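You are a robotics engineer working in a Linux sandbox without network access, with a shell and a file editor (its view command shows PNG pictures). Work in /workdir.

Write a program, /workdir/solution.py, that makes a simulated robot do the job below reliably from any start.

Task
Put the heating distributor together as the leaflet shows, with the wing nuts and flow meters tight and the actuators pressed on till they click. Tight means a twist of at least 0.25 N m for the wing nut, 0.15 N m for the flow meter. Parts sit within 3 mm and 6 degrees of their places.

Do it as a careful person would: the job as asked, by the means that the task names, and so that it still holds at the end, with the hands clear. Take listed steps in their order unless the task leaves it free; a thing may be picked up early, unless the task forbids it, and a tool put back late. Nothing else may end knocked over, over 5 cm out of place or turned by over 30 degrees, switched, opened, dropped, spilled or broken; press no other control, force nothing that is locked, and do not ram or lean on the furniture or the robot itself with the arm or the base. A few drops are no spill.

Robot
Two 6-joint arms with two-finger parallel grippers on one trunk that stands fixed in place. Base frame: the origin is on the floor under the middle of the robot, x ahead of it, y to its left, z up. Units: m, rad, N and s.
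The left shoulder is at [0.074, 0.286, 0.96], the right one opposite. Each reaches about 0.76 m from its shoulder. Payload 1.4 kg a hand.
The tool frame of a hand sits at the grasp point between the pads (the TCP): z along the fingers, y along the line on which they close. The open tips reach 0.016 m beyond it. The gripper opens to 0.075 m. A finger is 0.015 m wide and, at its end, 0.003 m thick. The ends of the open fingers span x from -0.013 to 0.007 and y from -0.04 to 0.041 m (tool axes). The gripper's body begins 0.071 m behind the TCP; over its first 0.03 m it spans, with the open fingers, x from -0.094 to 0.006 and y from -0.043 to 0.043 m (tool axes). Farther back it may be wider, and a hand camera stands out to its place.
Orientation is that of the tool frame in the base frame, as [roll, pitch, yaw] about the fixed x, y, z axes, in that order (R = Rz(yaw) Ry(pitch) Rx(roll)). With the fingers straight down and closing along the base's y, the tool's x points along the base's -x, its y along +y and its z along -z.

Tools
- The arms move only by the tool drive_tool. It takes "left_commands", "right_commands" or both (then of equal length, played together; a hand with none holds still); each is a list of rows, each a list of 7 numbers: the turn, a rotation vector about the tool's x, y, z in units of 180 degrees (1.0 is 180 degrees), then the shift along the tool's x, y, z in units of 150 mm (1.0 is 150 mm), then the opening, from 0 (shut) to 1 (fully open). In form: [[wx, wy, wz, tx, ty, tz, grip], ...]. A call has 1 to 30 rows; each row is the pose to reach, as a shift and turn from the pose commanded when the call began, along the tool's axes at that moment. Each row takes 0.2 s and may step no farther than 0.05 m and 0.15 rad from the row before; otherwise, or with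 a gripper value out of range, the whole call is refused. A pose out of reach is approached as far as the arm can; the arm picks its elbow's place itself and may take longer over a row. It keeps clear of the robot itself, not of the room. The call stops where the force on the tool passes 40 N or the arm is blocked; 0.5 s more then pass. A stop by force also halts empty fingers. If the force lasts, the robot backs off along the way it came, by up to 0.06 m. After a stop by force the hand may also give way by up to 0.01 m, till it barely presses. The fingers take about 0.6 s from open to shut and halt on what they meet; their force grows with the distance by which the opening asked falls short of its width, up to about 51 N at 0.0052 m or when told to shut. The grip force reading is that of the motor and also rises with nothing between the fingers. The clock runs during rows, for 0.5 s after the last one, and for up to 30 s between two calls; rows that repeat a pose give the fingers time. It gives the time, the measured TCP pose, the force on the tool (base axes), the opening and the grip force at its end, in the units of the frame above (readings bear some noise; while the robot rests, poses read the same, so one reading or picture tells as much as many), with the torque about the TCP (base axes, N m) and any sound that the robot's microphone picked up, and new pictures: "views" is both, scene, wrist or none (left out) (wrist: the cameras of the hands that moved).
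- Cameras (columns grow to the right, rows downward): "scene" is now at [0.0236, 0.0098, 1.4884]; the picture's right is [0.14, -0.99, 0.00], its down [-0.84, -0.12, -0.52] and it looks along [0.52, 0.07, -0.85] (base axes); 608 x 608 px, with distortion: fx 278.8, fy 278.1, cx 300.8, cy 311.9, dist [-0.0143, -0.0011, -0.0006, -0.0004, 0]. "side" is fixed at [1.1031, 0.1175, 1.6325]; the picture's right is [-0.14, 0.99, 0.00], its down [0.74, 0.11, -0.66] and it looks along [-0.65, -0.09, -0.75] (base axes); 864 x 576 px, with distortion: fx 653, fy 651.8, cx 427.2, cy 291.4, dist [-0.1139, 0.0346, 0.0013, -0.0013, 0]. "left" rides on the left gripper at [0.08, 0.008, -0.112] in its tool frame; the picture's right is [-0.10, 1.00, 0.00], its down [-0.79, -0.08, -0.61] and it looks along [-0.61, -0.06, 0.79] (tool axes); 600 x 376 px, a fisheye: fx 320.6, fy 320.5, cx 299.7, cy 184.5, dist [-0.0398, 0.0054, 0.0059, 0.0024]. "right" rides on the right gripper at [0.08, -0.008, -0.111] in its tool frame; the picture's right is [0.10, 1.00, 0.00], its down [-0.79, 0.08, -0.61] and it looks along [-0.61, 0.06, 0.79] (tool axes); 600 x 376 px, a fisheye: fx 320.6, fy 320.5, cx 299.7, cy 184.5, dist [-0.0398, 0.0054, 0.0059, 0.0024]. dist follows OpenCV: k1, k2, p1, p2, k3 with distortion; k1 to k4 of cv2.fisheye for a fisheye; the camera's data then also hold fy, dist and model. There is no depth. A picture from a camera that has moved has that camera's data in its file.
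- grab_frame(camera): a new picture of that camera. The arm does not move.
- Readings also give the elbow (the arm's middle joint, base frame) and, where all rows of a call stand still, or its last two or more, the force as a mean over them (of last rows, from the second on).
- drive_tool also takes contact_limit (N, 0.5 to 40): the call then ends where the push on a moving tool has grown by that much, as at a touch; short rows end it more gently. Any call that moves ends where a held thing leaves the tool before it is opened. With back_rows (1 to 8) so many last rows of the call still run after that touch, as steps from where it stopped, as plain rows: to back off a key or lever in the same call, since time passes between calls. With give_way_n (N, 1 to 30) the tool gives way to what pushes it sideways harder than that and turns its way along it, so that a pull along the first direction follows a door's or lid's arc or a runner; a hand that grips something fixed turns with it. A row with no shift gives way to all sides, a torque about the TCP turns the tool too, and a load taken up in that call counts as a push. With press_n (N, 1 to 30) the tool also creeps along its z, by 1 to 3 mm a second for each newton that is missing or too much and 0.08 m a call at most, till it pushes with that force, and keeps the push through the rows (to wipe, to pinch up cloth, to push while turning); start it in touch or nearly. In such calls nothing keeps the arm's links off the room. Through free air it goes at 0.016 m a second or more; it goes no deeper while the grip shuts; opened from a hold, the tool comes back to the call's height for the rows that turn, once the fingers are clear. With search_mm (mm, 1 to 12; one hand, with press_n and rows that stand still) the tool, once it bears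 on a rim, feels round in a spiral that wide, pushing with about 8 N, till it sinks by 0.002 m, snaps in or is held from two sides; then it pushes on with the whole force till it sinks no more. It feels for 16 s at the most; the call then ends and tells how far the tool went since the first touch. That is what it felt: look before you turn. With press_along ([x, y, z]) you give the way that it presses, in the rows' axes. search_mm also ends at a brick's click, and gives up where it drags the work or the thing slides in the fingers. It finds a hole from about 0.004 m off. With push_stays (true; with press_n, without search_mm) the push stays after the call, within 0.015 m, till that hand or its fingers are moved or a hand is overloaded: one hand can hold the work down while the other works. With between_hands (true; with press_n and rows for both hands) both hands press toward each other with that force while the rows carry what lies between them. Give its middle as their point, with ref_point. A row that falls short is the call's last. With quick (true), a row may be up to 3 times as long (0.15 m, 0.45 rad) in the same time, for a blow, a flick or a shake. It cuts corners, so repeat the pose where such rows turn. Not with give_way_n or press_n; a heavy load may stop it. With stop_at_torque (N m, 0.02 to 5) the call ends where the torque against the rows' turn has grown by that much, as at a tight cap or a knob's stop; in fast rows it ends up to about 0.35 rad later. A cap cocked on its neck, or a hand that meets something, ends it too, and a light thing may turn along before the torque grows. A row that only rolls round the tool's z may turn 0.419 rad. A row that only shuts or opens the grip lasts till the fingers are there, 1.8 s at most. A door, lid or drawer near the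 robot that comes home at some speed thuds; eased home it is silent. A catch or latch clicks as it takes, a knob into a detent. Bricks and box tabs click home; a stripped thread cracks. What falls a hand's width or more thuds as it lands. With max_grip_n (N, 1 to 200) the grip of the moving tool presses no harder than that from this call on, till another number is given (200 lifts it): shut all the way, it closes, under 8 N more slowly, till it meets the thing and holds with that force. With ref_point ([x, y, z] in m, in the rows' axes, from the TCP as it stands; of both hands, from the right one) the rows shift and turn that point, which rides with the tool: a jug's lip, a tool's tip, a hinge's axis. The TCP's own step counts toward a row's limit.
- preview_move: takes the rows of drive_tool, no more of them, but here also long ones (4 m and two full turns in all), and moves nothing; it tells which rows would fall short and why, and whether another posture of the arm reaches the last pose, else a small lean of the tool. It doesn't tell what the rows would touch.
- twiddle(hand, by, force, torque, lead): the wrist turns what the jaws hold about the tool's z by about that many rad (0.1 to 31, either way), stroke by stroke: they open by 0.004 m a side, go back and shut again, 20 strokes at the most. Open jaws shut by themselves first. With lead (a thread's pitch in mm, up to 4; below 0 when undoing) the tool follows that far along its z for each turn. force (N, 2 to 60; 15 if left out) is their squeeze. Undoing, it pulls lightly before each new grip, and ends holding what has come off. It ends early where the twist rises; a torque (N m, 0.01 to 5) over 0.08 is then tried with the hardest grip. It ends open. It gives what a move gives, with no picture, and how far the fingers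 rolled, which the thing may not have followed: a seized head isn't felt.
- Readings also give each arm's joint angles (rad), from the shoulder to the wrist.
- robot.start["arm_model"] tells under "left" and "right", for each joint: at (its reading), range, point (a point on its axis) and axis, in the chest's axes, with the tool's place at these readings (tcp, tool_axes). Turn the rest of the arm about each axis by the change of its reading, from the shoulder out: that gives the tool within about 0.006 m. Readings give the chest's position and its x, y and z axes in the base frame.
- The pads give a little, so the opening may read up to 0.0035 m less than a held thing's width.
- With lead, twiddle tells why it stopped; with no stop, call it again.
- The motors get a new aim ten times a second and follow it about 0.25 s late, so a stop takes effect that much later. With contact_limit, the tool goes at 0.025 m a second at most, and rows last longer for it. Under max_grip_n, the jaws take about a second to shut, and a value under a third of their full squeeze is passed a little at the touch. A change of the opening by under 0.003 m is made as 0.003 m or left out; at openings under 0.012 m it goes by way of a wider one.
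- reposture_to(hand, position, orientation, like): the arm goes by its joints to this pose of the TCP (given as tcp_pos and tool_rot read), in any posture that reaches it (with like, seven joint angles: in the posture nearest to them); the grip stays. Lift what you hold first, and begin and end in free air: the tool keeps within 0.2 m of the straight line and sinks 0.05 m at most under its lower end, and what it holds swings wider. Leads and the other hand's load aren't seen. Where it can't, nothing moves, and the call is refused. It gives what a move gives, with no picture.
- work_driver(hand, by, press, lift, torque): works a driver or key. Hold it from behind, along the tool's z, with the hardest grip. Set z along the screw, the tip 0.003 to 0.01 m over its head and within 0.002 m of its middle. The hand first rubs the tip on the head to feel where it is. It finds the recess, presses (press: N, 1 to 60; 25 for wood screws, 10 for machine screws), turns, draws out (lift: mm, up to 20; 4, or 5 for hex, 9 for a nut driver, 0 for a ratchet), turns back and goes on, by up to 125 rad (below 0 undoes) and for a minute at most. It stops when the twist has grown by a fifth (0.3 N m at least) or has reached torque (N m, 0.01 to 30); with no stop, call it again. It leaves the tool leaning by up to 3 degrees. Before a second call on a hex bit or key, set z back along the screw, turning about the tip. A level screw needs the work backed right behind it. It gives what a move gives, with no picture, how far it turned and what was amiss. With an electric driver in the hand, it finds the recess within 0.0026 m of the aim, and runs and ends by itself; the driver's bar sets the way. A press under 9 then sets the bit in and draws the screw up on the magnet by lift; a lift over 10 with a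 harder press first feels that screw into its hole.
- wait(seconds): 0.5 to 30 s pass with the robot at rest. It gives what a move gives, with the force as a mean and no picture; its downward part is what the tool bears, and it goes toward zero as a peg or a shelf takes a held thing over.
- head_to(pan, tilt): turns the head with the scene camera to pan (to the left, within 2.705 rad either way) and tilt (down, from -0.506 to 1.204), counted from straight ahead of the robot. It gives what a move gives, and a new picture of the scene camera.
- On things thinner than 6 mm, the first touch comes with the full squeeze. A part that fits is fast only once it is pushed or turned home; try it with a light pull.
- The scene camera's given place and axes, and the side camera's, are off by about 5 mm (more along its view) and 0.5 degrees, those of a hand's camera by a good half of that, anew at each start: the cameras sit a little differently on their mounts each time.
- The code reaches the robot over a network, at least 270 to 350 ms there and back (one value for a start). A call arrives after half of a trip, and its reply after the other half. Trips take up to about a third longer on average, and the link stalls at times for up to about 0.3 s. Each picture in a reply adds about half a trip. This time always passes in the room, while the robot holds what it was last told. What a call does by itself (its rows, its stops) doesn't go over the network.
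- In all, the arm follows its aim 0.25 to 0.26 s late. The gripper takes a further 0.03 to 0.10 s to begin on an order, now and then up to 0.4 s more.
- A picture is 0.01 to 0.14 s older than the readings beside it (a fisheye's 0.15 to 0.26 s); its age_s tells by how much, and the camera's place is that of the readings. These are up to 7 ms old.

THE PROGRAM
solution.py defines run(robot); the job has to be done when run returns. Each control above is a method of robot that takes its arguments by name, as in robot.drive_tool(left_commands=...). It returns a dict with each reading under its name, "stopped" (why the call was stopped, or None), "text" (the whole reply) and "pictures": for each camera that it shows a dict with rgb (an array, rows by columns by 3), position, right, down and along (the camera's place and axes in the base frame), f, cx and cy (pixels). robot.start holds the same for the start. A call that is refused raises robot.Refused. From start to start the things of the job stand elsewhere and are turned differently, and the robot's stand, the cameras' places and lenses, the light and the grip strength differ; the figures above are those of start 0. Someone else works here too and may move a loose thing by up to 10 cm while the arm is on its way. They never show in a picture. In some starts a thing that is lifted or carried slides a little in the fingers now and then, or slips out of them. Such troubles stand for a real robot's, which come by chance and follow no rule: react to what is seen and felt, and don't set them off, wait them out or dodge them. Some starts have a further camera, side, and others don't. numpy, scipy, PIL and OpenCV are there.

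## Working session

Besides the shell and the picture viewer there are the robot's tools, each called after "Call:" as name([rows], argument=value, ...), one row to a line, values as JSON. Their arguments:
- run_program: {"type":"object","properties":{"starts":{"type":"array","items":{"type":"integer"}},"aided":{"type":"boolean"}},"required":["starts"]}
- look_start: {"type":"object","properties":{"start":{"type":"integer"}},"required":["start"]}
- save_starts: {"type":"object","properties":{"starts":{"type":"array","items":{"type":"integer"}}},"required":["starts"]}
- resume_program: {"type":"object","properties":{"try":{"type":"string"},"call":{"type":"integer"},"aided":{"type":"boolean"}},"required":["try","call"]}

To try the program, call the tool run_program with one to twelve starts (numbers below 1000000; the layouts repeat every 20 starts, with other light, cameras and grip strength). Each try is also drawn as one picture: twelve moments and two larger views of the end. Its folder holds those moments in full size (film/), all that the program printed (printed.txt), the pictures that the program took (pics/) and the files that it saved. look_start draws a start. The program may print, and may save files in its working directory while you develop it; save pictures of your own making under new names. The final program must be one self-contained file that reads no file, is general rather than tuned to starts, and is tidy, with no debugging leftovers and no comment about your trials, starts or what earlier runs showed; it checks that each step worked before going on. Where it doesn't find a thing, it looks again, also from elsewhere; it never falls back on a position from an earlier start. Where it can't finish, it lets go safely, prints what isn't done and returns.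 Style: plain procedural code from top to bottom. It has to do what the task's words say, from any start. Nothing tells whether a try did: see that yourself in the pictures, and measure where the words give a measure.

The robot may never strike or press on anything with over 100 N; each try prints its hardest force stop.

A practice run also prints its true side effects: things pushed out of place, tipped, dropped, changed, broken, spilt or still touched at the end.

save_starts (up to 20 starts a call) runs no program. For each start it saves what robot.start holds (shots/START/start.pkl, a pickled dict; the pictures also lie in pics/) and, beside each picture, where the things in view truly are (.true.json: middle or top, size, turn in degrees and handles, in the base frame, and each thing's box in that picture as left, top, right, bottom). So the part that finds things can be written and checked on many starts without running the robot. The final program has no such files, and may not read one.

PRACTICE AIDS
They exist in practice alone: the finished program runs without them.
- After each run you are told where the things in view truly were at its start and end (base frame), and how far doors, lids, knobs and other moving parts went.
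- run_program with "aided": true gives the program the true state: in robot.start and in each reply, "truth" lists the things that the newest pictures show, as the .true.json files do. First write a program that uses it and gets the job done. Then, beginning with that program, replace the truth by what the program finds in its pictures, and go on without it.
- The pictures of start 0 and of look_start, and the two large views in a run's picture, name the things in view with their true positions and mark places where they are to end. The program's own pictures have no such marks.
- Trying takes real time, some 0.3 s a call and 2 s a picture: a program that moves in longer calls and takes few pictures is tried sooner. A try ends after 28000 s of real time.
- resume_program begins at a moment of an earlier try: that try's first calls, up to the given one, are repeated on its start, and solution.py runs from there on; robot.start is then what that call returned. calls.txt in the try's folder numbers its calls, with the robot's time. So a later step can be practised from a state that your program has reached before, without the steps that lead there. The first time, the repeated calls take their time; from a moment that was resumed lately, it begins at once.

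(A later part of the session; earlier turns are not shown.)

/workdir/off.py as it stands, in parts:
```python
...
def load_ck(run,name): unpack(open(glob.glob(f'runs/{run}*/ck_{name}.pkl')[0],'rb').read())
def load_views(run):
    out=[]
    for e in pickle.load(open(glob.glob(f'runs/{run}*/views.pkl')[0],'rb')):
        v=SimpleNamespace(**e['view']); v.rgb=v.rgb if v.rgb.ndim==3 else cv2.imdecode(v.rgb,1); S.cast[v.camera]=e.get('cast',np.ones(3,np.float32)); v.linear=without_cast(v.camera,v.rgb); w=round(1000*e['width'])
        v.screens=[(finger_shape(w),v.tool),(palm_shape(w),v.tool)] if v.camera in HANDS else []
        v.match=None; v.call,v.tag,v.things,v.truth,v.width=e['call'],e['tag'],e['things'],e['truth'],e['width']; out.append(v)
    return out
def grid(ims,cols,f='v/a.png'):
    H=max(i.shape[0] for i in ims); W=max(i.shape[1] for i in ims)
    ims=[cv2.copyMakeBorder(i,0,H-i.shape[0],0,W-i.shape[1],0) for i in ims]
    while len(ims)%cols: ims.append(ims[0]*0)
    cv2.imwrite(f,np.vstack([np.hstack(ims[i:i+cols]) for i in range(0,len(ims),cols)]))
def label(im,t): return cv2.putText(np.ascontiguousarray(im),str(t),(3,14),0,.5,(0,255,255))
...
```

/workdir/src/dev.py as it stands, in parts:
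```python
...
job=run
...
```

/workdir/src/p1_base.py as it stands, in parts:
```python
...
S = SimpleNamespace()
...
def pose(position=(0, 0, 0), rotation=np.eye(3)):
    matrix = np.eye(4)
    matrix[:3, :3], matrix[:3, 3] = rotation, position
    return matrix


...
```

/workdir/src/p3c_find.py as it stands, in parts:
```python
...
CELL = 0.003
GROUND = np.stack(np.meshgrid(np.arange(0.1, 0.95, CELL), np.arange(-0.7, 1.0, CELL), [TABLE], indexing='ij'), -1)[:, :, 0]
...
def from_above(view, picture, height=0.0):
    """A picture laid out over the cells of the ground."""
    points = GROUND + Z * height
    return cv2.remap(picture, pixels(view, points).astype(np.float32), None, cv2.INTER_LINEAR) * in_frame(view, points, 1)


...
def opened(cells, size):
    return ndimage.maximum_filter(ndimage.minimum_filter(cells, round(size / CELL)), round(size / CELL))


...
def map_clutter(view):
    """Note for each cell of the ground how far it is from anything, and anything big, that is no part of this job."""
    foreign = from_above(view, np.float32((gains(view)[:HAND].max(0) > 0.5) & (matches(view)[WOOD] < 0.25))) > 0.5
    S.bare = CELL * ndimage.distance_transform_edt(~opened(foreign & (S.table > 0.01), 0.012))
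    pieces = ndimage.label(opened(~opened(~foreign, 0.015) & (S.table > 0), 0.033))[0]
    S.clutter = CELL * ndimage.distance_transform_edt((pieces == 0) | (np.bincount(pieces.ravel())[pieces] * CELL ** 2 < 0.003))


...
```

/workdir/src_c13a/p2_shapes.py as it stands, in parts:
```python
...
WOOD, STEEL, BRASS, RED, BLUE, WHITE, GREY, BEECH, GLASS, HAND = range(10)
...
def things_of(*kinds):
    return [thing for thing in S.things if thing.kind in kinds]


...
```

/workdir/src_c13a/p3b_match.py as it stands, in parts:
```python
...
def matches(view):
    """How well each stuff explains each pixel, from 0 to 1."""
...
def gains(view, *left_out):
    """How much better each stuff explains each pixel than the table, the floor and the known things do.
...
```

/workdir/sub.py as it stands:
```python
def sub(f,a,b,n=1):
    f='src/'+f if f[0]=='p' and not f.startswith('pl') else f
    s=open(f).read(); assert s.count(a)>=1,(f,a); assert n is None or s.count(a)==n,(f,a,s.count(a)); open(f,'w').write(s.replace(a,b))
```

```bash
cd /workdir && cat src/p3c_find.py; cat t_lean.py
```

```text
# ---------------------------------------------------------------- finding things

ON_SIDE = np.array([[0, 0, 1], [1, 0, 0], [0, 1, 0.0]])
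BARS, SMALL, FIXTURES = ('red bar', 'blue bar'), ('nut', 'meter', 'actuator'), ('stand', 'leaflet', 'rest', 'holder')
# For each kind: how many there are, the stuff and size of the patch that marks one, and how far off its middle may be.
KINDS = {'stand': (1, BLUE, 0.03, 0.07), 'leaflet': (1, WHITE, 0.09, 0.12), 'red bar': (1, BRASS, 0.05, 0.12),
         'blue bar': (1, BRASS, 0.05, 0.12), 'rest': (1, BEECH, 0.05, 0.06), 'holder': (1, BEECH, 0.03, 0.035),
         'strap': (2, STEEL, 0.015, 0.05), 'actuator': (3, WHITE, 0.013, 0.015), 'meter': (3, RED, 0.008, 0.014),
         'nut': (2, STEEL, 0.008, 0.012)}
CELL = 0.003
GROUND = np.stack(np.meshgrid(np.arange(0.1, 0.95, CELL), np.arange(-0.7, 1.0, CELL), [TABLE], indexing='ij'), -1)[:, :, 0]


@functools.lru_cache(None)
def postures(kind):
    """The rotations in which a thing comes to rest, the usual one first."""
    if kind in BARS:
        return [np.eye(3), spin(0, np.pi / 2), spin(0, -np.pi / 2)]
    if kind == 'nut':
        return [ON_SIDE, np.eye(3), spin(1, 0.48) @ ON_SIDE, ON_SIDE @ spin(2, 0.3), ON_SIDE @ spin(2, -0.3)]
    if kind in SMALL:
        return [ON_SIDE, np.eye(3)] + [spin(0, np.pi)] * (kind == 'actuator')
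    return [np.eye(3)] + [spin(1, np.pi), spin(1, np.pi / 2)] * (kind == 'strap')


def posture_of(kind, where):
    return int(np.argmax([rotation[2] @ where[2, :3] for rotation in postures(kind)]))


def ground_level(kind, point):
    """Height of what carries a thing at a point."""
    for base, height in [('rest', 0.01)] if kind in BARS else [('stand', 0.018), ('rest', 0.004), ('holder', 0.022)]:
        for thing in things_of(base) if kind not in FIXTURES else []:
            if (np.abs(apply(inverse(thing.pose), point)) < thing.shape.high)[:2].all():
                return TABLE + height
    return TABLE


def set_on(form, rotation, centre, level):
    """Pose of a turned shape that stands on a level with its middle over a point."""
    return pose(np.r_[(centre - rotation @ (form.low + form.high) / 2)[:2], level - (form.triangles @ rotation[2]).min()], rotation)


def laid(kind, centre, azimuth, posture=0):
    return set_on(SHAPES[kind], spin(2, azimuth) @ postures(kind)[posture], centre, ground_level(kind, centre))


def settled(kind, where):
    """The pose of rest nearest to a pose, if there is one close by."""
    posture = posture_of(kind, where)
    rest = laid(kind, centre_of(SHAPES[kind], where), heading(where[:3, :3] @ postures(kind)[posture][0]), posture)
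    return rest if np.all(apart(rest, where) < np.array([0.008, 0.2])) else where


def lose(thing, where):
    """Note that a thing fell from a pose, and guess where it lies."""
    thing.pose = laid(thing.kind, centre_of(thing.shape, where), heading(where[:3, 2 if thing.kind in SMALL else 0]))
    thing.place, thing.seen, thing.tumbled, thing.turned = None, 1.0, True, 0.0


def from_above(view, picture, height=0.0):
    """A picture laid out over the cells of the ground."""
    points = GROUND + Z * height
    return cv2.remap(picture, pixels(view, points).astype(np.float32), None, cv2.INTER_LINEAR) * in_frame(view, points, 1)


def on_map(cells, points):
    index = np.rint((points[..., :2] - GROUND[0, 0, :2]) / CELL).astype(int).clip(0, np.array(cells.shape) - 1)
    return cells[index[..., 0], index[..., 1]]


def opened(cells, size):
    return ndimage.maximum_filter(ndimage.minimum_filter(cells, round(size / CELL)), round(size / CELL))


def map_table(view):
    """Note for each cell of the ground how far inside the table's front and left edges it lies."""
    wood = from_above(view, matches(view)[WOOD] ** 3)

    def profile(direction, cells):
        depth = GROUND @ direction - (GROUND[cells] @ direction).min()
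        return depth, np.bincount((depth[cells] / CELL).astype(int), wood[cells] - 0.12)

    def rise(turn):
        return ndimage.gaussian_filter1d(profile(spin(2, turn)[:, 0], near)[1], 2, order=1, mode='nearest')

    near = (np.linalg.norm(GROUND[..., :2] - [0.3, 0], axis=-1) < 0.6) & (GROUND[..., 0] < 0.6)
    turn = max(np.arange(-0.3, 0.31, 0.01), key=lambda angle: rise(angle).max())
    behind = profile(spin(2, turn)[:, 0], near)[0] - CELL * rise(turn).argmax() - 0.011
    along, amount = profile(spin(2, turn)[:, 1], (behind > 0) & (behind < 0.55))
    fall = ndimage.gaussian_filter1d(amount, 2, order=1) + 1e3 * (np.abs(np.arange(len(amount)) - np.cumsum(amount).argmax()) > 17)
    S.table = np.minimum(behind, CELL * fall.argmin() - along)


def patches(view, gain, kind, count):
    """Where patches of a kind's stuff and size lie on the table within the arms' work, the clearest first."""
    _, stuff, size, _ = KINDS[kind]
    above = from_above(view, gain[stuff].clip(0, 1) ** 3, min(0.1, SHAPES[kind].high[2]) / 2)
    clear = ndimage.gaussian_filter(above, size / CELL) - ndimage.gaussian_filter(above, 2.5 * size / CELL)
    peaks = (clear == ndimage.maximum_filter(clear, int(3 * size / CELL))) & (clear > 0.003) & (S.table > (-0.05 if kind in BARS else 0.003))
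    spots = GROUND[peaks][np.argsort(-clear[peaks])]
    spots = spots[spots[:, 0] < (0.95 if kind == 'leaflet' else 0.88)]
    for stand in things_of('stand'):
        spots = spots[np.abs(spots[:, 1] - stand.pose[1, 3]) < {'leaflet': 0.3, 'holder': 0.45}.get(kind, 0.62)]
    for leaflet in things_of('leaflet'):
        inside = apply(inverse(leaflet.pose), spots)
        spots = spots[(np.abs(inside[:, 0]) > 0.22) | (inside[:, 1] < 0.005)]
    return list(spots[:count]) + [middle(bar) for bar in things_of(*BARS) if kind in BARS and bar.place is None]


def match_at(view, gain, kind, centre, reach, ways=(0,)):
    """The best (score, pose) of a kind near a point, in any heading."""
    count = 64 if kind in BARS else 18 if kind in SMALL else 32
    guesses = [laid(kind, centre, 2 * np.pi * k / count, posture) for k in range(count) for posture in ways]
    guesses = [guess for guess in guesses if kind != 'leaflet' or guess[0, 1] > 0.85]
    return search(view, gain, SHAPES[kind], guesses, reach, 2 * np.pi / count)


def candidates(view, kind, count, ways=(0,), left_out=()):
    """Distinct (score, pose) pairs of a kind in a picture, the best first."""
    gain, kept = gains(view, *left_out), []
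    found = [match_at(view, gain, kind, spot, KINDS[kind][3], ways) for spot in patches(view, gain, kind, count)]
    for score, where in sorted(found, key=lambda pair: -pair[0]):
        if all(np.linalg.norm(centre_of(SHAPES[kind], where) - centre_of(SHAPES[kind], other)) > 0.02 for _, other in kept):
            kept.append((score, where))
    return kept


def likeliest(view, thing, count, ways=(0,)):
    """Poses in which a part may lie in a picture, ranked by how well both its colours and its outline fit."""
    gain = gains(view, thing)
    fits = [(confirm(view, gain, thing, where), where) for _, where in candidates(view, thing.kind, count, ways, [thing])]
    return [where for _, where in sorted(fits, key=lambda pair: -pair[0].share - pair[0].score)]


def add_best(view, kinds, count, ways=(0,)):
    """Add the one of some kinds, not yet known, that a picture shows most clearly."""
    found = [(*pair, kind) for kind in kinds if not things_of(kind) for pair in candidates(view, kind, count, ways)]
    if not found:
        raise Setback('the head does not see the ' + ' or the '.join(kinds))
    _, where, kind = max(found, key=lambda entry: entry[0])
    return add_thing(kind, where)


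def survey(view):
    """Take stock of the table from the head's picture."""
    map_table(view)
    for kind in ('stand', 'leaflet'):
        thing = add_best(view, [kind], 3)
        thing.pose = fit_thing(view, thing, (0.01, 0.01, 1e-4, 1e-4, 1e-4, 0.06), (6, 4, 3, 2, 2)).pose
    for _ in BARS:
        add_best(view, BARS, 3, range(3))
    beneath = [levelled(bar.pose) @ pose((0, y, 0)) for bar in things_of(*BARS) for y in (-0.044, 0.044)]
    add_thing('rest', search(view, gains(view), SHAPES['rest'], beneath, 0.01, 0.1)[1])
    add_best(view, ['holder'], 6)
    for kind in ('strap', 'actuator', 'meter', 'nut'):
        parts = [add_thing(kind, pose()) for _ in range(KINDS[kind][0])]
        for thing, where in zip(parts, itertools.cycle(likeliest(view, parts[0], len(parts) + 7))):
            thing.pose = where


def map_clutter(view):
    """Note for each cell of the ground how far it is from anything, and anything big, that is no part of this job."""
    foreign = from_above(view, np.float32((gains(view)[:HAND].max(0) > 0.5) & (matches(view)[WOOD] < 0.25))) > 0.5
    S.bare = CELL * ndimage.distance_transform_edt(~opened(foreign & (S.table > 0.01), 0.012))
    pieces = ndimage.label(opened(~opened(~foreign, 0.015) & (S.table > 0), 0.033))[0]
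    S.clutter = CELL * ndimage.distance_transform_edt((pieces == 0) | (np.bincount(pieces.ravel())[pieces] * CELL ** 2 < 0.003))


def in_sight(view, thing, where):
    """The share of a thing at a pose that a picture would show."""
    points = apply(where, load_points(thing.kind))[::3]
    sight = points - view.pose[:3, 3]
    hidden = cast(scene_around(view, thing), view.pose[:3, 3], unit(sight))[0] < np.linalg.norm(sight, axis=1) - 0.008
    return np.mean(in_frame(view, points) & ~hidden)


def best_score(view, thing, where):
    """The score that a thing at a pose can get at most, with other things before and behind it."""
    points, stuff, weight = template(view, thing.shape, where)
    sight = points - view.pose[:3, 3]
    depth, other = cast(scene_around(view, thing)[len(view.screens):], view.pose[:3, 3], unit(sight))
    lost = (depth < np.linalg.norm(sight, axis=1) - 0.008) | (other == stuff)
    return np.where(weight > 0, np.where(lost, -0.4, 1), np.where(other == WOOD, -1, -0.4)) @ weight


def right_way_round(view, thing, where):
    """A fitted pose of a bar with its ends as they were, unless the valve's lever shows it to lie the other way."""
    def lever(guess):
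        points = apply(guess, np.linspace((-0.166, 0, 0.029), (-0.134, 0, 0.029), 9))
        sight = points - view.pose[:3, 3]
        depth = cast(scene_around(view, thing) + [(thing.shape, guess)], view.pose[:3, 3], unit(sight))[0]
        colour = cv2.dilate(matches(view)[RED if thing.kind == 'red bar' else BLUE], np.ones((5, 5)))
        shows = ndimage.map_coordinates(colour, pixels(view, points).T[::-1], order=1)
        return np.mean((2 * shows - 1) * (in_frame(view, points) & (depth > np.linalg.norm(sight, axis=1) - 0.012)))

    if thing.kind not in BARS:
        return where
    kept, turned = sorted((where, where @ pose(rotation=spin(2, np.pi))), key=lambda guess: -guess[:3, 0] @ thing.pose[:3, 0])
    return turned if lever(turned) > lever(kept) + 0.7 else kept


def confirm(view, gain, thing, guess):
    """Fit a thing that rests at about a guessed pose, and rate the fit; 1 or more is convincing."""
    up = np.abs(guess[2, :3])
    doubt = np.r_[0.004 - 0.002 * up, (0.045 if thing.kind in BARS else 0.015) + 0.08 * up]
    found = fit_thing(view, thing, doubt, (8, 5, 3, 2, 2), guess)
    found.pose = right_way_round(view, thing, centred(view, thing.kind, found.pose))
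    possible = max(0.45, best_score(view, thing, found.pose)) ** 0.7 if thing.kind == 'actuator' else 1
    found.score = slide(view, gain, thing.shape, found.pose, 0, 1)[0] / min(possible, max(0.45, in_sight(view, thing, found.pose)) ** 0.3)
    found.rating = min(found.share / 0.4, found.hits / 22, found.score / (0.1 if thing.kind in BARS else 0.3),
                       (found.share + found.score) / (0.8 if thing.kind in BARS else 1.2 if thing.kind == 'actuator' else 1))
    return found


def track(view, thing):
    """Refit a thing in a close picture, as far as it shows. Returns whether it may still lie about where it was."""
    gain, shown = gains(view, thing), in_sight(view, thing, thing.pose)
    found = confirm(view, gain, thing, thing.pose)
    if found.rating < 1.2 and shown > 0.4:
        guesses = [turned_about(thing.pose, middle(thing), turn) for turn in (-0.15, 0, 0.15)]
        starts = [search(view, gain, thing.shape, guesses, 0.01, 0.15)[1]]
        starts += [match_at(view, gain, 'nut', middle(thing), 0.02, [way])[1] for way in range(5) if thing.kind == 'nut']
        other = max((confirm(view, gain, thing, start) for start in starts), key=lambda other: other.share + other.score)
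        found = other if other.rating > 0.7 and other.share + other.score > found.share + found.score + 0.2 else found
    say('track', thing.kind, '%.2f %.2f %d' % (found.share, found.score, found.hits), 'shown %.2f' % shown, posture_of(thing.kind, found.pose), err(thing.pose, found.pose))
    close = apart(found.pose, thing.pose)[0] < 0.004 and found.hits > 25
    clear = found.rating >= 0.7 or found.share > (0.3 if close else 0.4) and found.hits > 22 and found.score > 0.08
    if clear:
        thing.pose = found.pose
    return clear or shown < 0.35 or found.rating > 0.55


def among_others(point):
    """Whether a point lies to the far right, among things that are no part of this job."""
    return point[1] < things_of('stand')[0].pose[1, 3] - 0.52


def locate(view, thing):
    """Find a loose thing in a hand's picture, in any posture. Returns whether it lies there, or close by."""
    gain, centre, reach = gains(view, thing), middle(thing), max(0.025, KINDS[thing.kind][3])
    found = confirm(view, gain, thing, settled(thing.kind, thing.pose))
    spots = [centre] + [spot for spot in patches(view, gain, thing.kind, 4) if 0.02 < np.linalg.norm((spot - centre)[:2]) < 0.15]
    for spot, way in itertools.product(spots, range(len(postures(thing.kind)))):
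        if found.rating < 1.3 or spot is centre and (thing.kind == 'nut' or thing.seen == 1 and way == 0):
            other = confirm(view, gain, thing, match_at(view, gain, thing.kind, spot, reach, [way])[1])
            if other.rating >= 1 and (found.rating < 1 or other.share + other.score > found.share + found.score + 0.03):
                found = other
    centre = centre_of(thing.shape, found.pose)
    found.rating -= 0.1 * sum(np.linalg.norm(centre - blank) < 0.015 for blank in S.blanks) + 0.15 * among_others(centre)
    say('locate', thing.kind, '%.2f %.2f %d' % (found.share, found.score, found.hits), posture_of(thing.kind, found.pose), err(thing.pose, found.pose))
    if found.rating >= 1:
        thing.pose, thing.seen = found.pose, np.linalg.norm(found.pose[:3, 3] - view.pose[:3, 3])
    return found.rating >= 1


def observe(view, *left_out):
    """Refit the loose things that a hand's picture shows better than earlier ones did."""
    for rest in things_of('rest'):
        if np.linalg.norm(middle(rest) - view.pose[:3, 3]) < 0.36 and in_frame(view, apply(rest.pose, rest.shape.corners)).mean() > 0.7:
            found = fit_thing(view, rest, (0.006, 0.006, 0.001, 0.004, 0.004, 0.03), (14, 10, 8, 5, 3, 2, 2))
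            say('rest', round(found.share, 2), found.hits, err(rest.pose, found.pose))
            rest.pose = levelled(found.pose) if found.share > 0.45 and found.hits > 35 else rest.pose
    for thing in things_of('holder', 'strap', *BARS, *SMALL):
        distance = np.linalg.norm(middle(thing) - view.pose[:3, 3])
        if thing.place is None and thing not in left_out + (S.arm[view.camera].load,):
            if distance < min(0.4, thing.seen - 0.03) and in_sight(view, thing, thing.pose) > 0.8:
                locate(view, thing)
exec(open("off.py").read())
load_ck('053_start519','cal')
m=min(things_of('meter'),key=lambda t:np.linalg.norm(middle(t)[:2]-[.725,.049])); where=settled('meter',m.pose); print(middle(m),deg(heading(where[:3,2])))
L=things_of('leaflet')[0]; print('leaflet',L.pose[:3,3],deg(heading(L.pose[:3,0])),L.shape.low,L.shape.high); print('stand',things_of('stand')[0].pose[:3,3])
hand='left'; R=[]
for along,depth,off in itertools.product((.03,.042,.048,.054,.006),(.0035,.005,.007),(0,.003)):
    ang=np.radians(list(itertools.product([a+b for a in(0,180) for b in range(-30,31,5)],range(-52,53,4),range(-60,41,4))))
    tools=np.tile(np.eye(4),(len(ang),1,1)); tools[:,:3,:3]=Rotation.from_euler('ZXY',ang+[heading(where[:3,2]),0,0]).as_matrix()@pointing(0)
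    up=np.sign(tools[:,2,1])[:,None]*tools[:,:3,1]
    tools[:,:3,3]=apply(where,along*Z)-tools[:,:3,:3]@[0,0,.016-depth]+off*up
    ok=np.nonzero(np.isfinite(reach_cost(hand,tools,.04)))[0]; best=[]
    w=.026 if along==.03 else .0145
    for k in ok:
        if (tools[k,2,:3]@hand_corners(round(w+.011,3)).T).min()+tools[k,2,3]<TABLE-.002: continue
        g=new_grasp(inverse(where)@tools[k],w,0,rough=True)
        if leeway('meter',g)<=0: continue
        best.append((round(1000*room_for(hand,g,m,where,w+.011),1),deg(ang[k]).tolist(),tilts(tools[k])))
    best.sort(key=lambda b:(-min(b[0],4),abs(np.sin(np.radians(b[1][0])))+abs(b[1][1])/90))
    print(along,depth,off,len(ok),len(best),sum(b[0]>=0 for b in best),best[:2],flush=True)
```

```bash
cd /workdir && cat src/p4_plan.py; cat t_blk.py; cat off.py
```

```text
# ---------------------------------------------------------------- keeping clear

PARKED = {hand: np.array([yaw, -0.3, 1.9, 1.1, 0, 0]) for hand, yaw in zip(HANDS, (1.3, -1.3))}


def hand_points(width):
    """Points on the hand at an opening, and the room that each needs."""
    return hand_points_mm(3 * int(np.ceil(width / 0.003 - 0.01)))


@functools.lru_cache(None)
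def hand_points_mm(width):
    fingers = skin(finger_shape(width), 0.005)
    tips = [(x, side * (width / 2000 + y), z) for side in (-1, 1) for x, y, z in ((.006, .003, .016), (-.0075, .002, .0145))]
    fingers = np.vstack([fingers, tips])
    body = np.vstack([skin(palm_shape(width), 0.016), skin(CAMERA, 0.016)])
    wrist = np.linspace(-LINKS[5], (-0.044, 0, -0.125), 3)
    return np.vstack([fingers, body, wrist]), np.r_[0.001 + 0.05 * (0.016 - fingers[:, 2]), [0.007] * len(body), [0.045] * 3]


@functools.lru_cache(None)
def hand_corners(width):
    """The outermost points of the hand and of the room that it needs."""
    points, room = hand_points(width)
    points = (points[:, None] + room[:, None, None] * unit(np.array(list(itertools.product((-1, 0, 1), repeat=3))))).reshape(-1, 3)
    return points[ConvexHull(points).vertices]


@functools.lru_cache(None)
def load_points(kind):
    return skin(SHAPES[kind], 0.012 if 'bar' in kind else 0.006)


def arm_points(hand, q, width):
    tool, points, _ = chain(hand, q)
    near, room = hand_points(width)
    links = [np.linspace(points[2], points[3], 8), np.linspace(points[3], points[4], 3)]
    return np.vstack([apply(tool, near)] + links), np.r_[room, np.full(11, 0.045)]


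def spare(form, points, room, enough=0.03):
    """The least spare room between a shape and points in its frame."""
    outside = np.maximum(form.low - points, points - form.high).max(1)
    near = outside - room < enough
    if not near.any():
        return enough
    beyond = np.maximum.reduceat(points[near] @ form.planes[:, :3].T + form.planes[:, 3], form.first, axis=1).min(1)
    return min(enough, (np.maximum(beyond, outside[near]) - room[near]).min())


def gap(points, room, left_out=(), enough=0.03, floor=TABLE):
    """The least spare room between points and the table, the trunk and the things."""
    room = np.broadcast_to(room, len(points))
    least = min((points[:, 2] - room).min() - floor, spare(TRUNK, points, room + 0.012, enough))
    least = min(least, (np.maximum(on_map(S.clutter, points), points[:, 2] - TABLE - 0.04) - room).min())
    low, high = points.min(0) - room.max() - enough, points.max(0) + room.max() + enough
    for thing in S.things:
        corners = apply(thing.pose, thing.shape.corners)
        if (corners.max(0) > low).all() and (corners.min(0) < high).all() and thing not in left_out:
            least = spare(thing.shape, (points - thing.pose[:3, 3]) @ thing.pose[:3, :3], room, least)
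    return least


def lies_free(thing, where):
    """Whether a thing can be laid down at a pose."""
    points = apply(where, load_points(thing.kind))
    if thing.kind in BARS and ground_level(thing.kind, where[:3, 3]) > TABLE:
        return gap(points, 0.005, [thing] + things_of('rest')) > 0
    feet = points[points[:, 2] < TABLE + 0.012]
    return on_map(S.table, feet).min() > 0.005 and gap(points + Z * np.clip(TABLE + 0.013 - points[:, 2:], 0, 1), 0.012, [thing]) > 0


def free_spots(thing, shunned=None):
    """Places on the table within easy reach, each with a cost for being near the edge or anything else."""
    spots = np.array(list(itertools.product(np.arange(0.22, 0.66, 0.03), np.arange(-0.5, 0.7, 0.04), [TABLE])))
    spots = spots[(on_map(S.table, spots) > 0.025) & (spots[:, 1] > things_of('stand')[0].pose[1, 3] - 0.48)]
    found = []
    for spot in spots:
        if remoteness(spot) < 0.58 and (shunned is None or np.linalg.norm((shunned - spot)[:, :2], axis=1).min() > 0.08):
            room = min(gap(spot + np.outer([0.01, 0.03], Z), 0, [thing], 0.06, 0), on_map(S.bare, spot) + 0.02)
            if room > 0.028:
                found.append((spot, 3 * max(0, 1 - on_map(S.table, spot) / 0.07) + 3 * (1 - room / 0.06)))
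    return found


def arm_gap(hand, q, width, left_out=()):
    return gap(*arm_points(hand, q, width), left_out)


def travel_gap(hand, q):
    """Spare room round the arm and its load."""
    arm = S.arm[hand]
    if arm.load is None:
        return arm_gap(hand, q, max(arm.width, opening(hand)))
    points, room = arm_points(hand, q, opening(hand))
    carried = apply(forward(hand, q) @ arm.hold, load_points(arm.load.kind))
    return gap(np.vstack([points, carried]), np.r_[room, np.full(len(carried), 0.002)], [arm.load])


def sweep(start, goal, stride):
    """Evenly spaced joint positions after `start` up to `goal`, with the tool about `stride` apart."""
    count = int(max(np.abs(goal - start) * [0.5, 0.4, 0.35, 0.3, 0.25, 0.25]) / stride) + 1
    return list(np.linspace(start, goal, count + 1)[1:])


def route(hand, goal, margin=0.02):
    """Corners of a way to a joint position that keeps `margin` clear, or as clear as its ends are."""
    start = joints(hand)
    ends = [(forward(hand, q)[:3, 3], travel_gap(hand, q) - 0.002) for q in (start, goal)]

    def passable(a, b):
        for q in sweep(a, b, 0.015):
            point = forward(hand, q)[:3, 3]
            if travel_gap(hand, q) < min([margin] + [spare + 8 * margin * np.linalg.norm(point - end) for end, spare in ends]):
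                return False
        return True

    def ways_out(q):
        tool = forward(hand, q)
        outs = [solve_joints(hand, lifted(backed(tool, back), up), 0.05)
                for back, up in ((0, 0.04), (0.05, 0), (0, 0.09), (0.06, 0.06), (0, 0.15), (0.1, 0.1))]
        outs += [q + [0, -0.4, 0.3, 0, 0, 0], q + [0, -0.7, 0.5, 0, 0, 0]]
        return [q] + [out for out in outs if out is not None and slack(hand, out) > 0.05 and passable(q, out)]

    if passable(start, goal):
        return [start, goal]
    pairs = sorted(itertools.product(ways_out(start), ways_out(goal)),
                   key=lambda pair: np.abs(np.diff([start, *pair, goal], axis=0)).max(1).sum())
    for a, b in pairs:
        if passable(a, b):
            return [start, a, b, goal]
    for a, b in pairs[::-1] * 3:
        between = (a + b) / 2 + S.random.normal(0, 0.3, 6) + [0, -0.3, 0, 0, 0, 0]
        if slack(hand, between) > 0.05 and passable(a, between) and passable(between, b):
            return [start, a, between, b, goal]
    if margin > 0.005:
        return route(hand, goal, margin / 2)
    raise failure(hand, 'no clear way for the %s arm' % hand)


def travel(hand, goal, margin=0.02, width=None):
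    """Go to a joint position, round whatever is in the way."""
    arm = S.arm[hand]
    if goal is not PARKED[hand]:
        park(HANDS[hand == 'left'])
    if arm.adrift:
        command(hand, arm.aim)
    arm.target = forward(hand, goal)
    corners = route(hand, goal, margin)
    stride = 0.035 if arm.load is None else 0.022
    path = [q for a, b in zip(corners, corners[1:]) if b is not a for q in sweep(a, b, stride)]
    if not follow(hand, path[:-1] + sweep(([corners[0]] + path)[-2], goal, stride / 2.5), width):
        raise failure(hand, 'the %s arm was stopped on its way' % hand)


def park(hand):
    if np.abs(joints(hand) - PARKED[hand]).max() > 0.2:
        travel(hand, PARKED[hand], 0.028)


import sys; exec(open("off.py").read())
for run,ok,bad in (('201',18,23),('202',12,12),('205',28,0),('206',28,0),('208',23,0),('209',23,0),('216',12,12),('218',28,0),('217',28,0)):
    load_ck('046_start'+run,'cal'); seen=set()
    for v in load_views('046_start'+run):
        if v.tag!='press': continue
        key=tuple((v.tool[:2,3]/.03).round())
        if v.tag=='press' and key not in seen:
            seen.add(key); h=v.camera; q=solve_many(h,lifted(v.tool,-.025)); T=forward(h,q); J=jacobian(h,q,T[:3,3]); out=[]
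            for F in (ok,bad)[:1+bool(bad)]:
                dq=-F*J[2]/STIFFNESS; d,a=apart(T,forward(h,q+dq)); out.append('F%d: %3.0fmm %.2frad j%.2f'%(F,1000*d,a,abs(dq).max()))
            print(run,h[0],'r%.2f'%radius(h,T[:3,3]),tilts(T),*out)
"""offline helpers: import * gives the program's namespace plus stored views"""
import glob,pickle
for _f in sorted(glob.glob('src/p*.py'))+['src/dev.py']: exec(compile(open(_f).read(),_f,'exec'))
S.balance={}; S.cast={}
def load_ck(run,name): unpack(open(glob.glob(f'runs/{run}*/ck_{name}.pkl')[0],'rb').read())
def load_views(run):
    out=[]
    for e in pickle.load(open(glob.glob(f'runs/{run}*/views.pkl')[0],'rb')):
        v=SimpleNamespace(**e['view']); v.rgb=v.rgb if v.rgb.ndim==3 else cv2.imdecode(v.rgb,1); S.cast[v.camera]=e.get('cast',np.ones(3,np.float32)); v.linear=without_cast(v.camera,v.rgb); w=round(1000*e['width'])
        v.screens=[(finger_shape(w),v.tool),(palm_shape(w),v.tool)] if v.camera in HANDS else []
        v.match=None; v.call,v.tag,v.things,v.truth,v.width=e['call'],e['tag'],e['things'],e['truth'],e['width']; out.append(v)
    return out
def grid(ims,cols,f='v/a.png'):
    H=max(i.shape[0] for i in ims); W=max(i.shape[1] for i in ims)
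    ims=[cv2.copyMakeBorder(i,0,H-i.shape[0],0,W-i.shape[1],0) for i in ims]
    while len(ims)%cols: ims.append(ims[0]*0)
    cv2.imwrite(f,np.vstack([np.hstack(ims[i:i+cols]) for i in range(0,len(ims),cols)]))
def label(im,t): return cv2.putText(np.ascontiguousarray(im),str(t),(3,14),0,.5,(0,255,255))
def scene_view(f):
    import json
    j=json.load(open(f+'.json')); j['rgb']=cv2.imread(f+'.png')[:,:,::-1].copy()
    class R:
        def grab_frame(s,camera): return {'pictures':{'scene':j}}
    S.robot=R(); S.head=np.eye(4); S.balance={}; S.cast={}; return look('scene')
def head_files():
    out=[]
    for r in sorted(glob.glob('runs/0[2-9]*_start*')):
        fs=sorted(glob.glob(r+'/pics/00[5-9]_scene.png')+glob.glob(r+'/pics/01[0-2]_scene.png'))
        if len(fs)>=2 and not any(r.split('_')[1]==o.split('/')[1].split('_')[1] for o in out): out.append(fs[1][:-4])
    return out
```

```bash
cd /workdir && sed -n 95,177p src/p5_calib.py; cat src/p3b_match.py | sed -n 1,45p
```

```text
        view = look_at(expected, roll, 0.28 if thing.kind in BARS else 0.22)
        if view:
            there = locate(view, thing)
            found |= there
            observe(view, thing)
            snap(view, 'inspect')
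            plain = in_sight(view, thing, thing.pose) > (0.6 if there else 0.9)
            if plain and (np.linalg.norm(middle(thing) - expected) < 0.035 if there else roll):
                break
    return found


def tell_posture(thing):
    """Find which way up a strap lies: only in its true posture do the pictures from several sides agree.

    Returns whether they agree on any.
    """
    views = [look_at(middle(thing), roll, 0.22) for roll in (0, 1.5, -1.5)]
    seen = [(view, gains(view, thing)) for view in views if view and in_sight(view, thing, thing.pose) > 0.4]
    sightings, options = [(view, thing.shape, np.eye(4), scene_around(view, thing)) for view, _ in seen], []
    for (view, gain), (way, turn) in itertools.product(seen, ((0, 0), (1, 0), (2, 0), (2, np.pi))):
        snap(view, 'posture') if not way else 0
        guess = match_at(view, gain, 'strap', middle(thing), 0.03, [way])[1]
        guess, up = turned_about(guess, apply(guess, 0.0135 * Z), turn), np.abs(guess[2, :3])
        joint = fit(sightings, guess, np.r_[0.006 - 0.005 * up, 0.005 + 0.1 * up], (14, 10, 8, 5, 3)).pose
        where = laid('strap', centre_of(thing.shape, joint), heading(joint[:3, 1]) - np.pi / 2, way)
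        fits = [confirm(*sight, thing, where) for sight in seen]
        sideways = [centre_of(thing.shape, found.pose) @ np.cross(Z, where[:3, 1]) for found in fits]
        discord = np.ptp(sideways) + abs(centre_of(thing.shape, joint)[2] - centre_of(thing.shape, where)[2])
        merit = np.mean([found.share + found.score for found in fits]) - 40 * min(0.015, discord)
        options.append((merit, way, where if way == 2 else max(fits, key=lambda found: found.share + found.score).pose))
    say('posture', [round(float(max([o[0] for o in options if o[1] == k], default=0)), 2) for k in range(3)], len(seen), near(thing))
    merit, way, where = max(options, key=lambda option: option[0], default=(0, 0, None))
    if merit > 0.55:
        thing.tumbled, thing.pose, thing.seen = bool(way), where, 0.2
    return merit > 0.55


def find_again(thing):
    """Search for a thing that is not where it was: from the head, then with the hands all over the table."""
    ways, last = range(len(postures(thing.kind))), middle(thing)
    for hand in HANDS:
        park(hand)
    view = look('scene')
    snap(view, 'again')
    for where in likeliest(view, thing, 9, ways)[:3]:
        thing.pose, thing.seen = where, 1.0
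        if inspect(thing):
            return
    across = things_of('stand')[0].pose[1, 3] + np.arange(-0.48, 0.4, 0.16)
    spots = np.array(list(itertools.product(np.arange(0.28, 0.8, 0.12), across, [TABLE])))
    for spot in sorted(spots[on_map(S.table, spots) > 0], key=lambda spot: np.linalg.norm(spot - last)):
        view = look_at(spot, S.random.choice([0, 1.2, -1.2]), 0.26) or look_at(spot, 0, 0.26)
        for where in likeliest(view, thing, 4, ways)[:2] if view else []:
            thing.pose, thing.seen = where, 1.0
            if locate(view, thing):
                return
    raise Setback('the %s is nowhere to be seen' % thing.kind)


def get_bearings():
    """Find everything from the head, calibrate the arms on the stand, then look closely at each part."""
    for hand in HANDS:
        follow(hand, sweep(joints(hand), PARKED[hand], 0.035))
    pan, tilt = np.array([0.2, 1.0]) + ('scene' in S.cast) * S.random.uniform(-0.15, 0.15, 2)
    S.reply, S.things, S.head = S.robot.head_to(pan=float(pan), tilt=float(tilt)), [], np.eye(4)
    view = look('scene')
    survey(view)
    map_clutter(view)
    snap(view, 'head')
    calibrate()
    stand = things_of('stand')[0]
    S.head = stand.pose @ inverse(S.stand_seen)
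    view.pose = S.head @ view.pose
    for thing in S.things:
        thing.pose = thing.pose if thing is stand else S.head @ thing.pose
    map_table(view)
    map_clutter(view)
    for thing in sorted(things_of('strap', *BARS, *SMALL), key=lambda thing: middle(thing)[1]):
        if thing.seen > 0.33:
            inspect(thing)


# ---------------------------------------------------------------- searching a picture for a shape

def matches(view):
    """How well each stuff explains each pixel, from 0 to 1."""
    if view.match is None:
        tint = tints(255 * view.linear ** (1 / 2.2))
        sample = tint[::4, ::4].reshape(-1, 3)
        woody = sample[(np.abs(sample - [0.13, -0.24, 4.8]) < [0.11, 0.11, 0.9]).all(1)]
        if len(woody) > 1200 or view.camera not in S.balance:
            S.balance[view.camera] = np.median(np.vstack([woody, [0.12, -0.22, 4.8]]), 0).astype(np.float32)
        tint -= S.balance[view.camera]
        misfit = np.array([np.square((tint - mean) / spread) @ np.ones(3, np.float32) for mean, spread in zip(TINT, SPREAD)])
        view.match = np.exp((misfit.min(0) - misfit) / 4)
    return view.match


def gains(view, *left_out):
    """How much better each stuff explains each pixel than the table, the floor and the known things do.

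    The hand's layer tells which pixels are not hidden by it.
    """
    rows, columns = view.rgb.shape[:2]
    at = np.stack(np.meshgrid(np.arange(1, columns + 2, 3), np.arange(1, rows + 2, 3)), -1)
    eye, directions = view.pose[:3, 3], rays(view, at.reshape(-1, 2))
    depth, stuff = cast(scene_around(view, *left_out), eye, directions)
    ground = eye + directions * (TABLE - eye[2]) / np.minimum(directions[:, 2:], -1e-3)
    stuff[np.isinf(depth) & (on_map(S.table, ground) < -0.01)] = STEEL
    stuff = stuff.reshape(at.shape[:2]).repeat(3, 0).repeat(3, 1)[:rows, :columns]
    match = matches(view)
    explained = np.max([match[k] * cv2.dilate(np.uint8(stuff == k), np.ones((3, 3))) for k in np.unique(stuff)], 0)
    gain = np.where(stuff == WOOD, match - explained, np.maximum(match - 1.4 * explained, -0.4) * (stuff != HAND))
    gain[HAND] = stuff != HAND
    return np.pad(gain[:, 1:-1, 1:-1], ((0, 0), (1, 1), (1, 1)))


def template(view, form, where):
    """Points on a shape and just round it as the camera sees it, with their stuffs and weights."""
    eye, corners = view.pose[:3, 3], apply(where, form.corners)
    ahead = corners.mean(0) - eye
    across = unit(np.cross(ahead, where[:3, np.argmax(form.high - form.low)] + 0.01 * Z))
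    axes = np.array([across, unit(np.cross(ahead, across))])
    flat = (corners - eye) @ axes.T * (ahead @ ahead / np.maximum((corners - eye) @ ahead, 0.3 * ahead @ ahead))[:, None]
    pitch = np.sqrt(np.prod(np.ptp(flat, axis=0)) / 500)
    grid = np.stack(np.meshgrid(*[np.arange(low - 3 * pitch, high + 3 * pitch, pitch)
                                  for low, high in zip(flat.min(0), flat.max(0))]), -1)
```

```bash
cd /workdir && sed -n 1,30p src/p2_shapes.py | cut -c1-200; grep -n "^TINT\|^SPREAD" -A3 src/*.py | cut -c1-220; cat > t_dark.py <<'E'
exec(open("off.py").read())
ims=[]
import sys
for run in ['053_start%d'%k for k in (501,502,504,507,508,510,511,512,514,515,516,519)]:
    load_ck(run,'cal'); v=[x for x in load_views(run) if x.tag=='head'][0]
    v.pose=S.head@v.pose
    top=np.dstack([from_above(v,np.float32(v.rgb[...,k]),0.03) for k in (2,1,0)]).astype(np.uint8)
    m=matches(v)
    dark=from_above(v,np.float32(m[HAND]>0.8),0.03)>0.5
    o=top.copy(); o[(S.clutter==0)]=o[(S.clutter==0)]//2+np.uint8([0,0,120]); o[dark]=(255,0,255)
    sy=things_of('stand')[0].pose[1,3]; j=int((sy-.44+.7)/CELL); o[:,j]=(0,255,0)
    j0=max(0,j-70); cut=lambda a:cv2.resize(a[20:170,j0:j0+110][::-1,::-1],None,fx=2,fy=2,interpolation=0)
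    ims+= [label(cut(top),run[-3:]),cut(o)]
grid(ims,8)
E
OMP_NUM_THREADS=1 python3 t_dark.py 2>&1 | tail -5
```

```text
# ---------------------------------------------------------------- shapes, as sets of convex solids (given in mm)

WOOD, STEEL, BRASS, RED, BLUE, WHITE, GREY, BEECH, GLASS, HAND = range(10)
ALONG_X = spin(1, np.pi / 2)


def solid(corners, stuff, pitch=3.0):
    """A convex solid, with samples (point, direction, both face normals) every `pitch` mm of its edges."""
    corners = np.array(corners, float) / 1000
    hull, samples = ConvexHull(corners), []
    for i, (triangle, neighbours) in enumerate(zip(hull.simplices, hull.neighbors)):
        for k, j in enumerate(neighbours):
            a, b = corners[np.delete(triangle, k)]
            normals, length = hull.equations[[i, j], :3], np.linalg.norm(b - a)
            if pitch and j > i and normals[0] @ normals[1] < 0.99999 and length > 0.0008:
                count = max(1, round(1000 * length / pitch))
                samples += [np.r_[a + (b - a) * (n + 0.5) / count, (b - a) / length, normals.ravel()]
                            for n in range(count)]
    distinct = np.unique(hull.equations.round(5) + 0.0, axis=0, return_index=True)[1]
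    return SimpleNamespace(planes=hull.equations[distinct], edges=np.reshape(samples, (-1, 12)),
                           triangles=corners[hull.simplices], stuff=stuff)


def box(xs, ys, zs, stuff, pitch=3.0):
    return solid(list(itertools.product(xs, ys, zs)), stuff, pitch)


def rod(rings, stuff, at=(0, 0, 0), turn=np.eye(3), sides=20, pitch=2.0):
    """A body of revolution through rings of (radius, height)."""
    grow = 1 if sides < 10 else 2 / (1 + np.cos(np.pi / sides))
src/p3_vision.py:4:TINT = np.array([[0, 0, -.05], [-.15, .23, -.25], [.07, -.35, -.3], [.9, .28, -.85], [-.64, .76, -.45], [-.14, .215, .57],
src/p3_vision.py-5-                 [-.18, .26, .05], [.11, -.07, -.1], [-.09, .19, .12], [-.14, .22, -.6]], np.float32)
src/p3_vision.py:6:SPREAD = np.array([[.04, .055, .3], [.045, .055, .35], [.08, .1, .5], [.22, .12, .5], [.15, .15, .4], [.04, .05, .2],
src/p3_vision.py-7-                   [.04, .05, .27], [.04, .055, .35], [.08, .06, .25], [.045, .055, .35]], np.float32)
src/p3_vision.py-8-
src/p3_vision.py-9-
```

View /workdir/v/a.png

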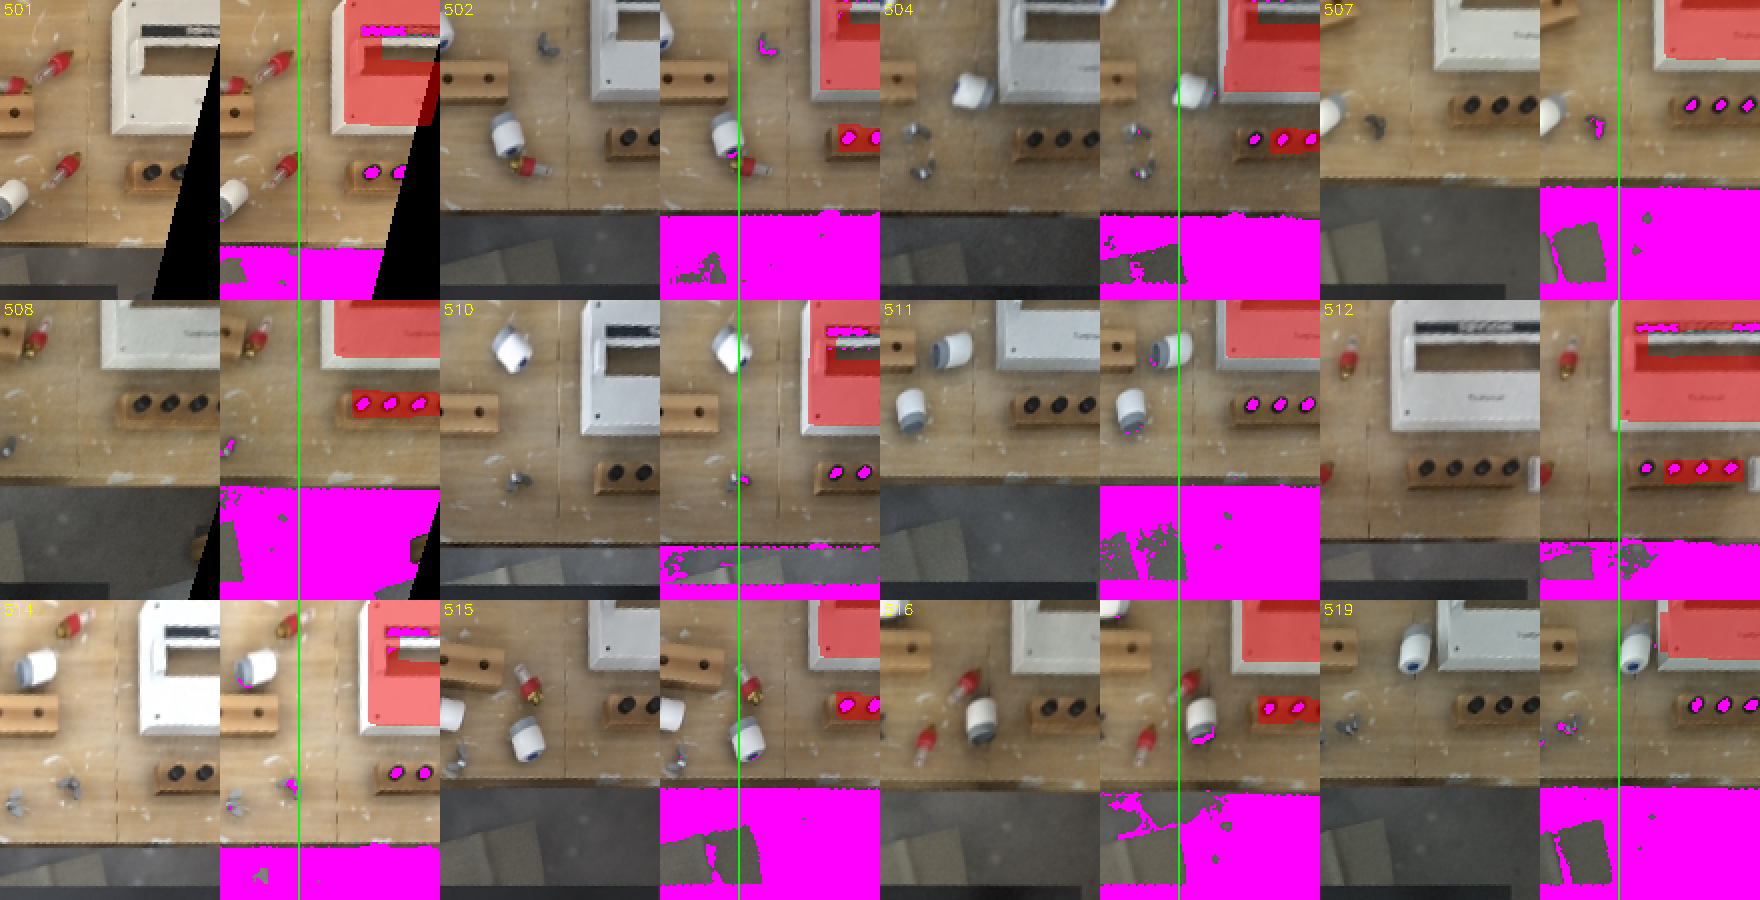

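```bash
cd /workdir && cat > ed4.py <<'E'
exec(open('sub.py').read())
sub('p3c_find.py','''    """Note for each cell of the ground how far it is from anything, and anything big, that is no part of this job."""
    foreign = from_above(view, np.float32((gains(view)[:HAND].max(0) > 0.5) & (matches(view)[WOOD] < 0.25))) > 0.5
''','''    """Note for each cell of the ground how far it is from anything, and anything big or black, that is no part of this job."""
    unexplained = (gains(view)[:HAND].max(0) > 0.5) & (matches(view)[WOOD] < 0.25)
    foreign = from_above(view, np.float32(unexplained)) > 0.5
    shade = view.linear.max(-1)
    black = from_above(view, np.float32(shade < 0.09 * np.median(shade[matches(view)[WOOD] > 0.9])), 0.03) > 0.5
    black = opened(black & (S.table > 0.03) & (GROUND[..., 1] < things_of('stand')[0].pose[1, 3] - 0.44), 0.009)
''')
sub('p3c_find.py','''    S.clutter = CELL * ndimage.distance_transform_edt((pieces == 0) | (np.bincount(pieces.ravel())[pieces] * CELL ** 2 < 0.003))
''','''    big = (pieces > 0) & (np.bincount(pieces.ravel())[pieces] * CELL ** 2 > 0.003)
    S.clutter = CELL * ndimage.distance_transform_edt(~(big | ndimage.maximum_filter(black, round(0.027 / CELL))))
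''')
E
python3 ed4.py && cat > t_dark.py <<'E'
exec(open("off.py").read())
ims=[]
import sys
for run in ['053_start%d'%k for k in (501,502,504,507,508,510,511,512,514,515,516,519)]+['046_start%d'%k for k in (201,202,205,206,207,208,209,210,211,216,217,218)]:
    load_ck(run,'cal'); v=[x for x in load_views(run) if x.tag=='head'][0]
    v.pose=S.head@v.pose
    top=np.dstack([from_above(v,np.float32(v.rgb[...,k]),0.03) for k in (2,1,0)]).astype(np.uint8)
    map_clutter(v)
    o=top.copy(); o[(S.clutter==0)]=o[(S.clutter==0)]//2+np.uint8([0,0,120])
    sy=things_of('stand')[0].pose[1,3]; j=int((sy-.44+.7)/CELL); o[:,j]=(0,255,0)
    j0=max(0,j-70); cut=lambda a:cv2.resize(a[20:170,j0:j0+110][::-1,::-1],None,fx=2,fy=2,interpolation=0)
    ims+= [label(cut(o),run[-3:])]
grid(ims,8)
E
OMP_NUM_THREADS=1 python3 t_dark.py 2>&1 | tail -5
```

```text
(no output)
```

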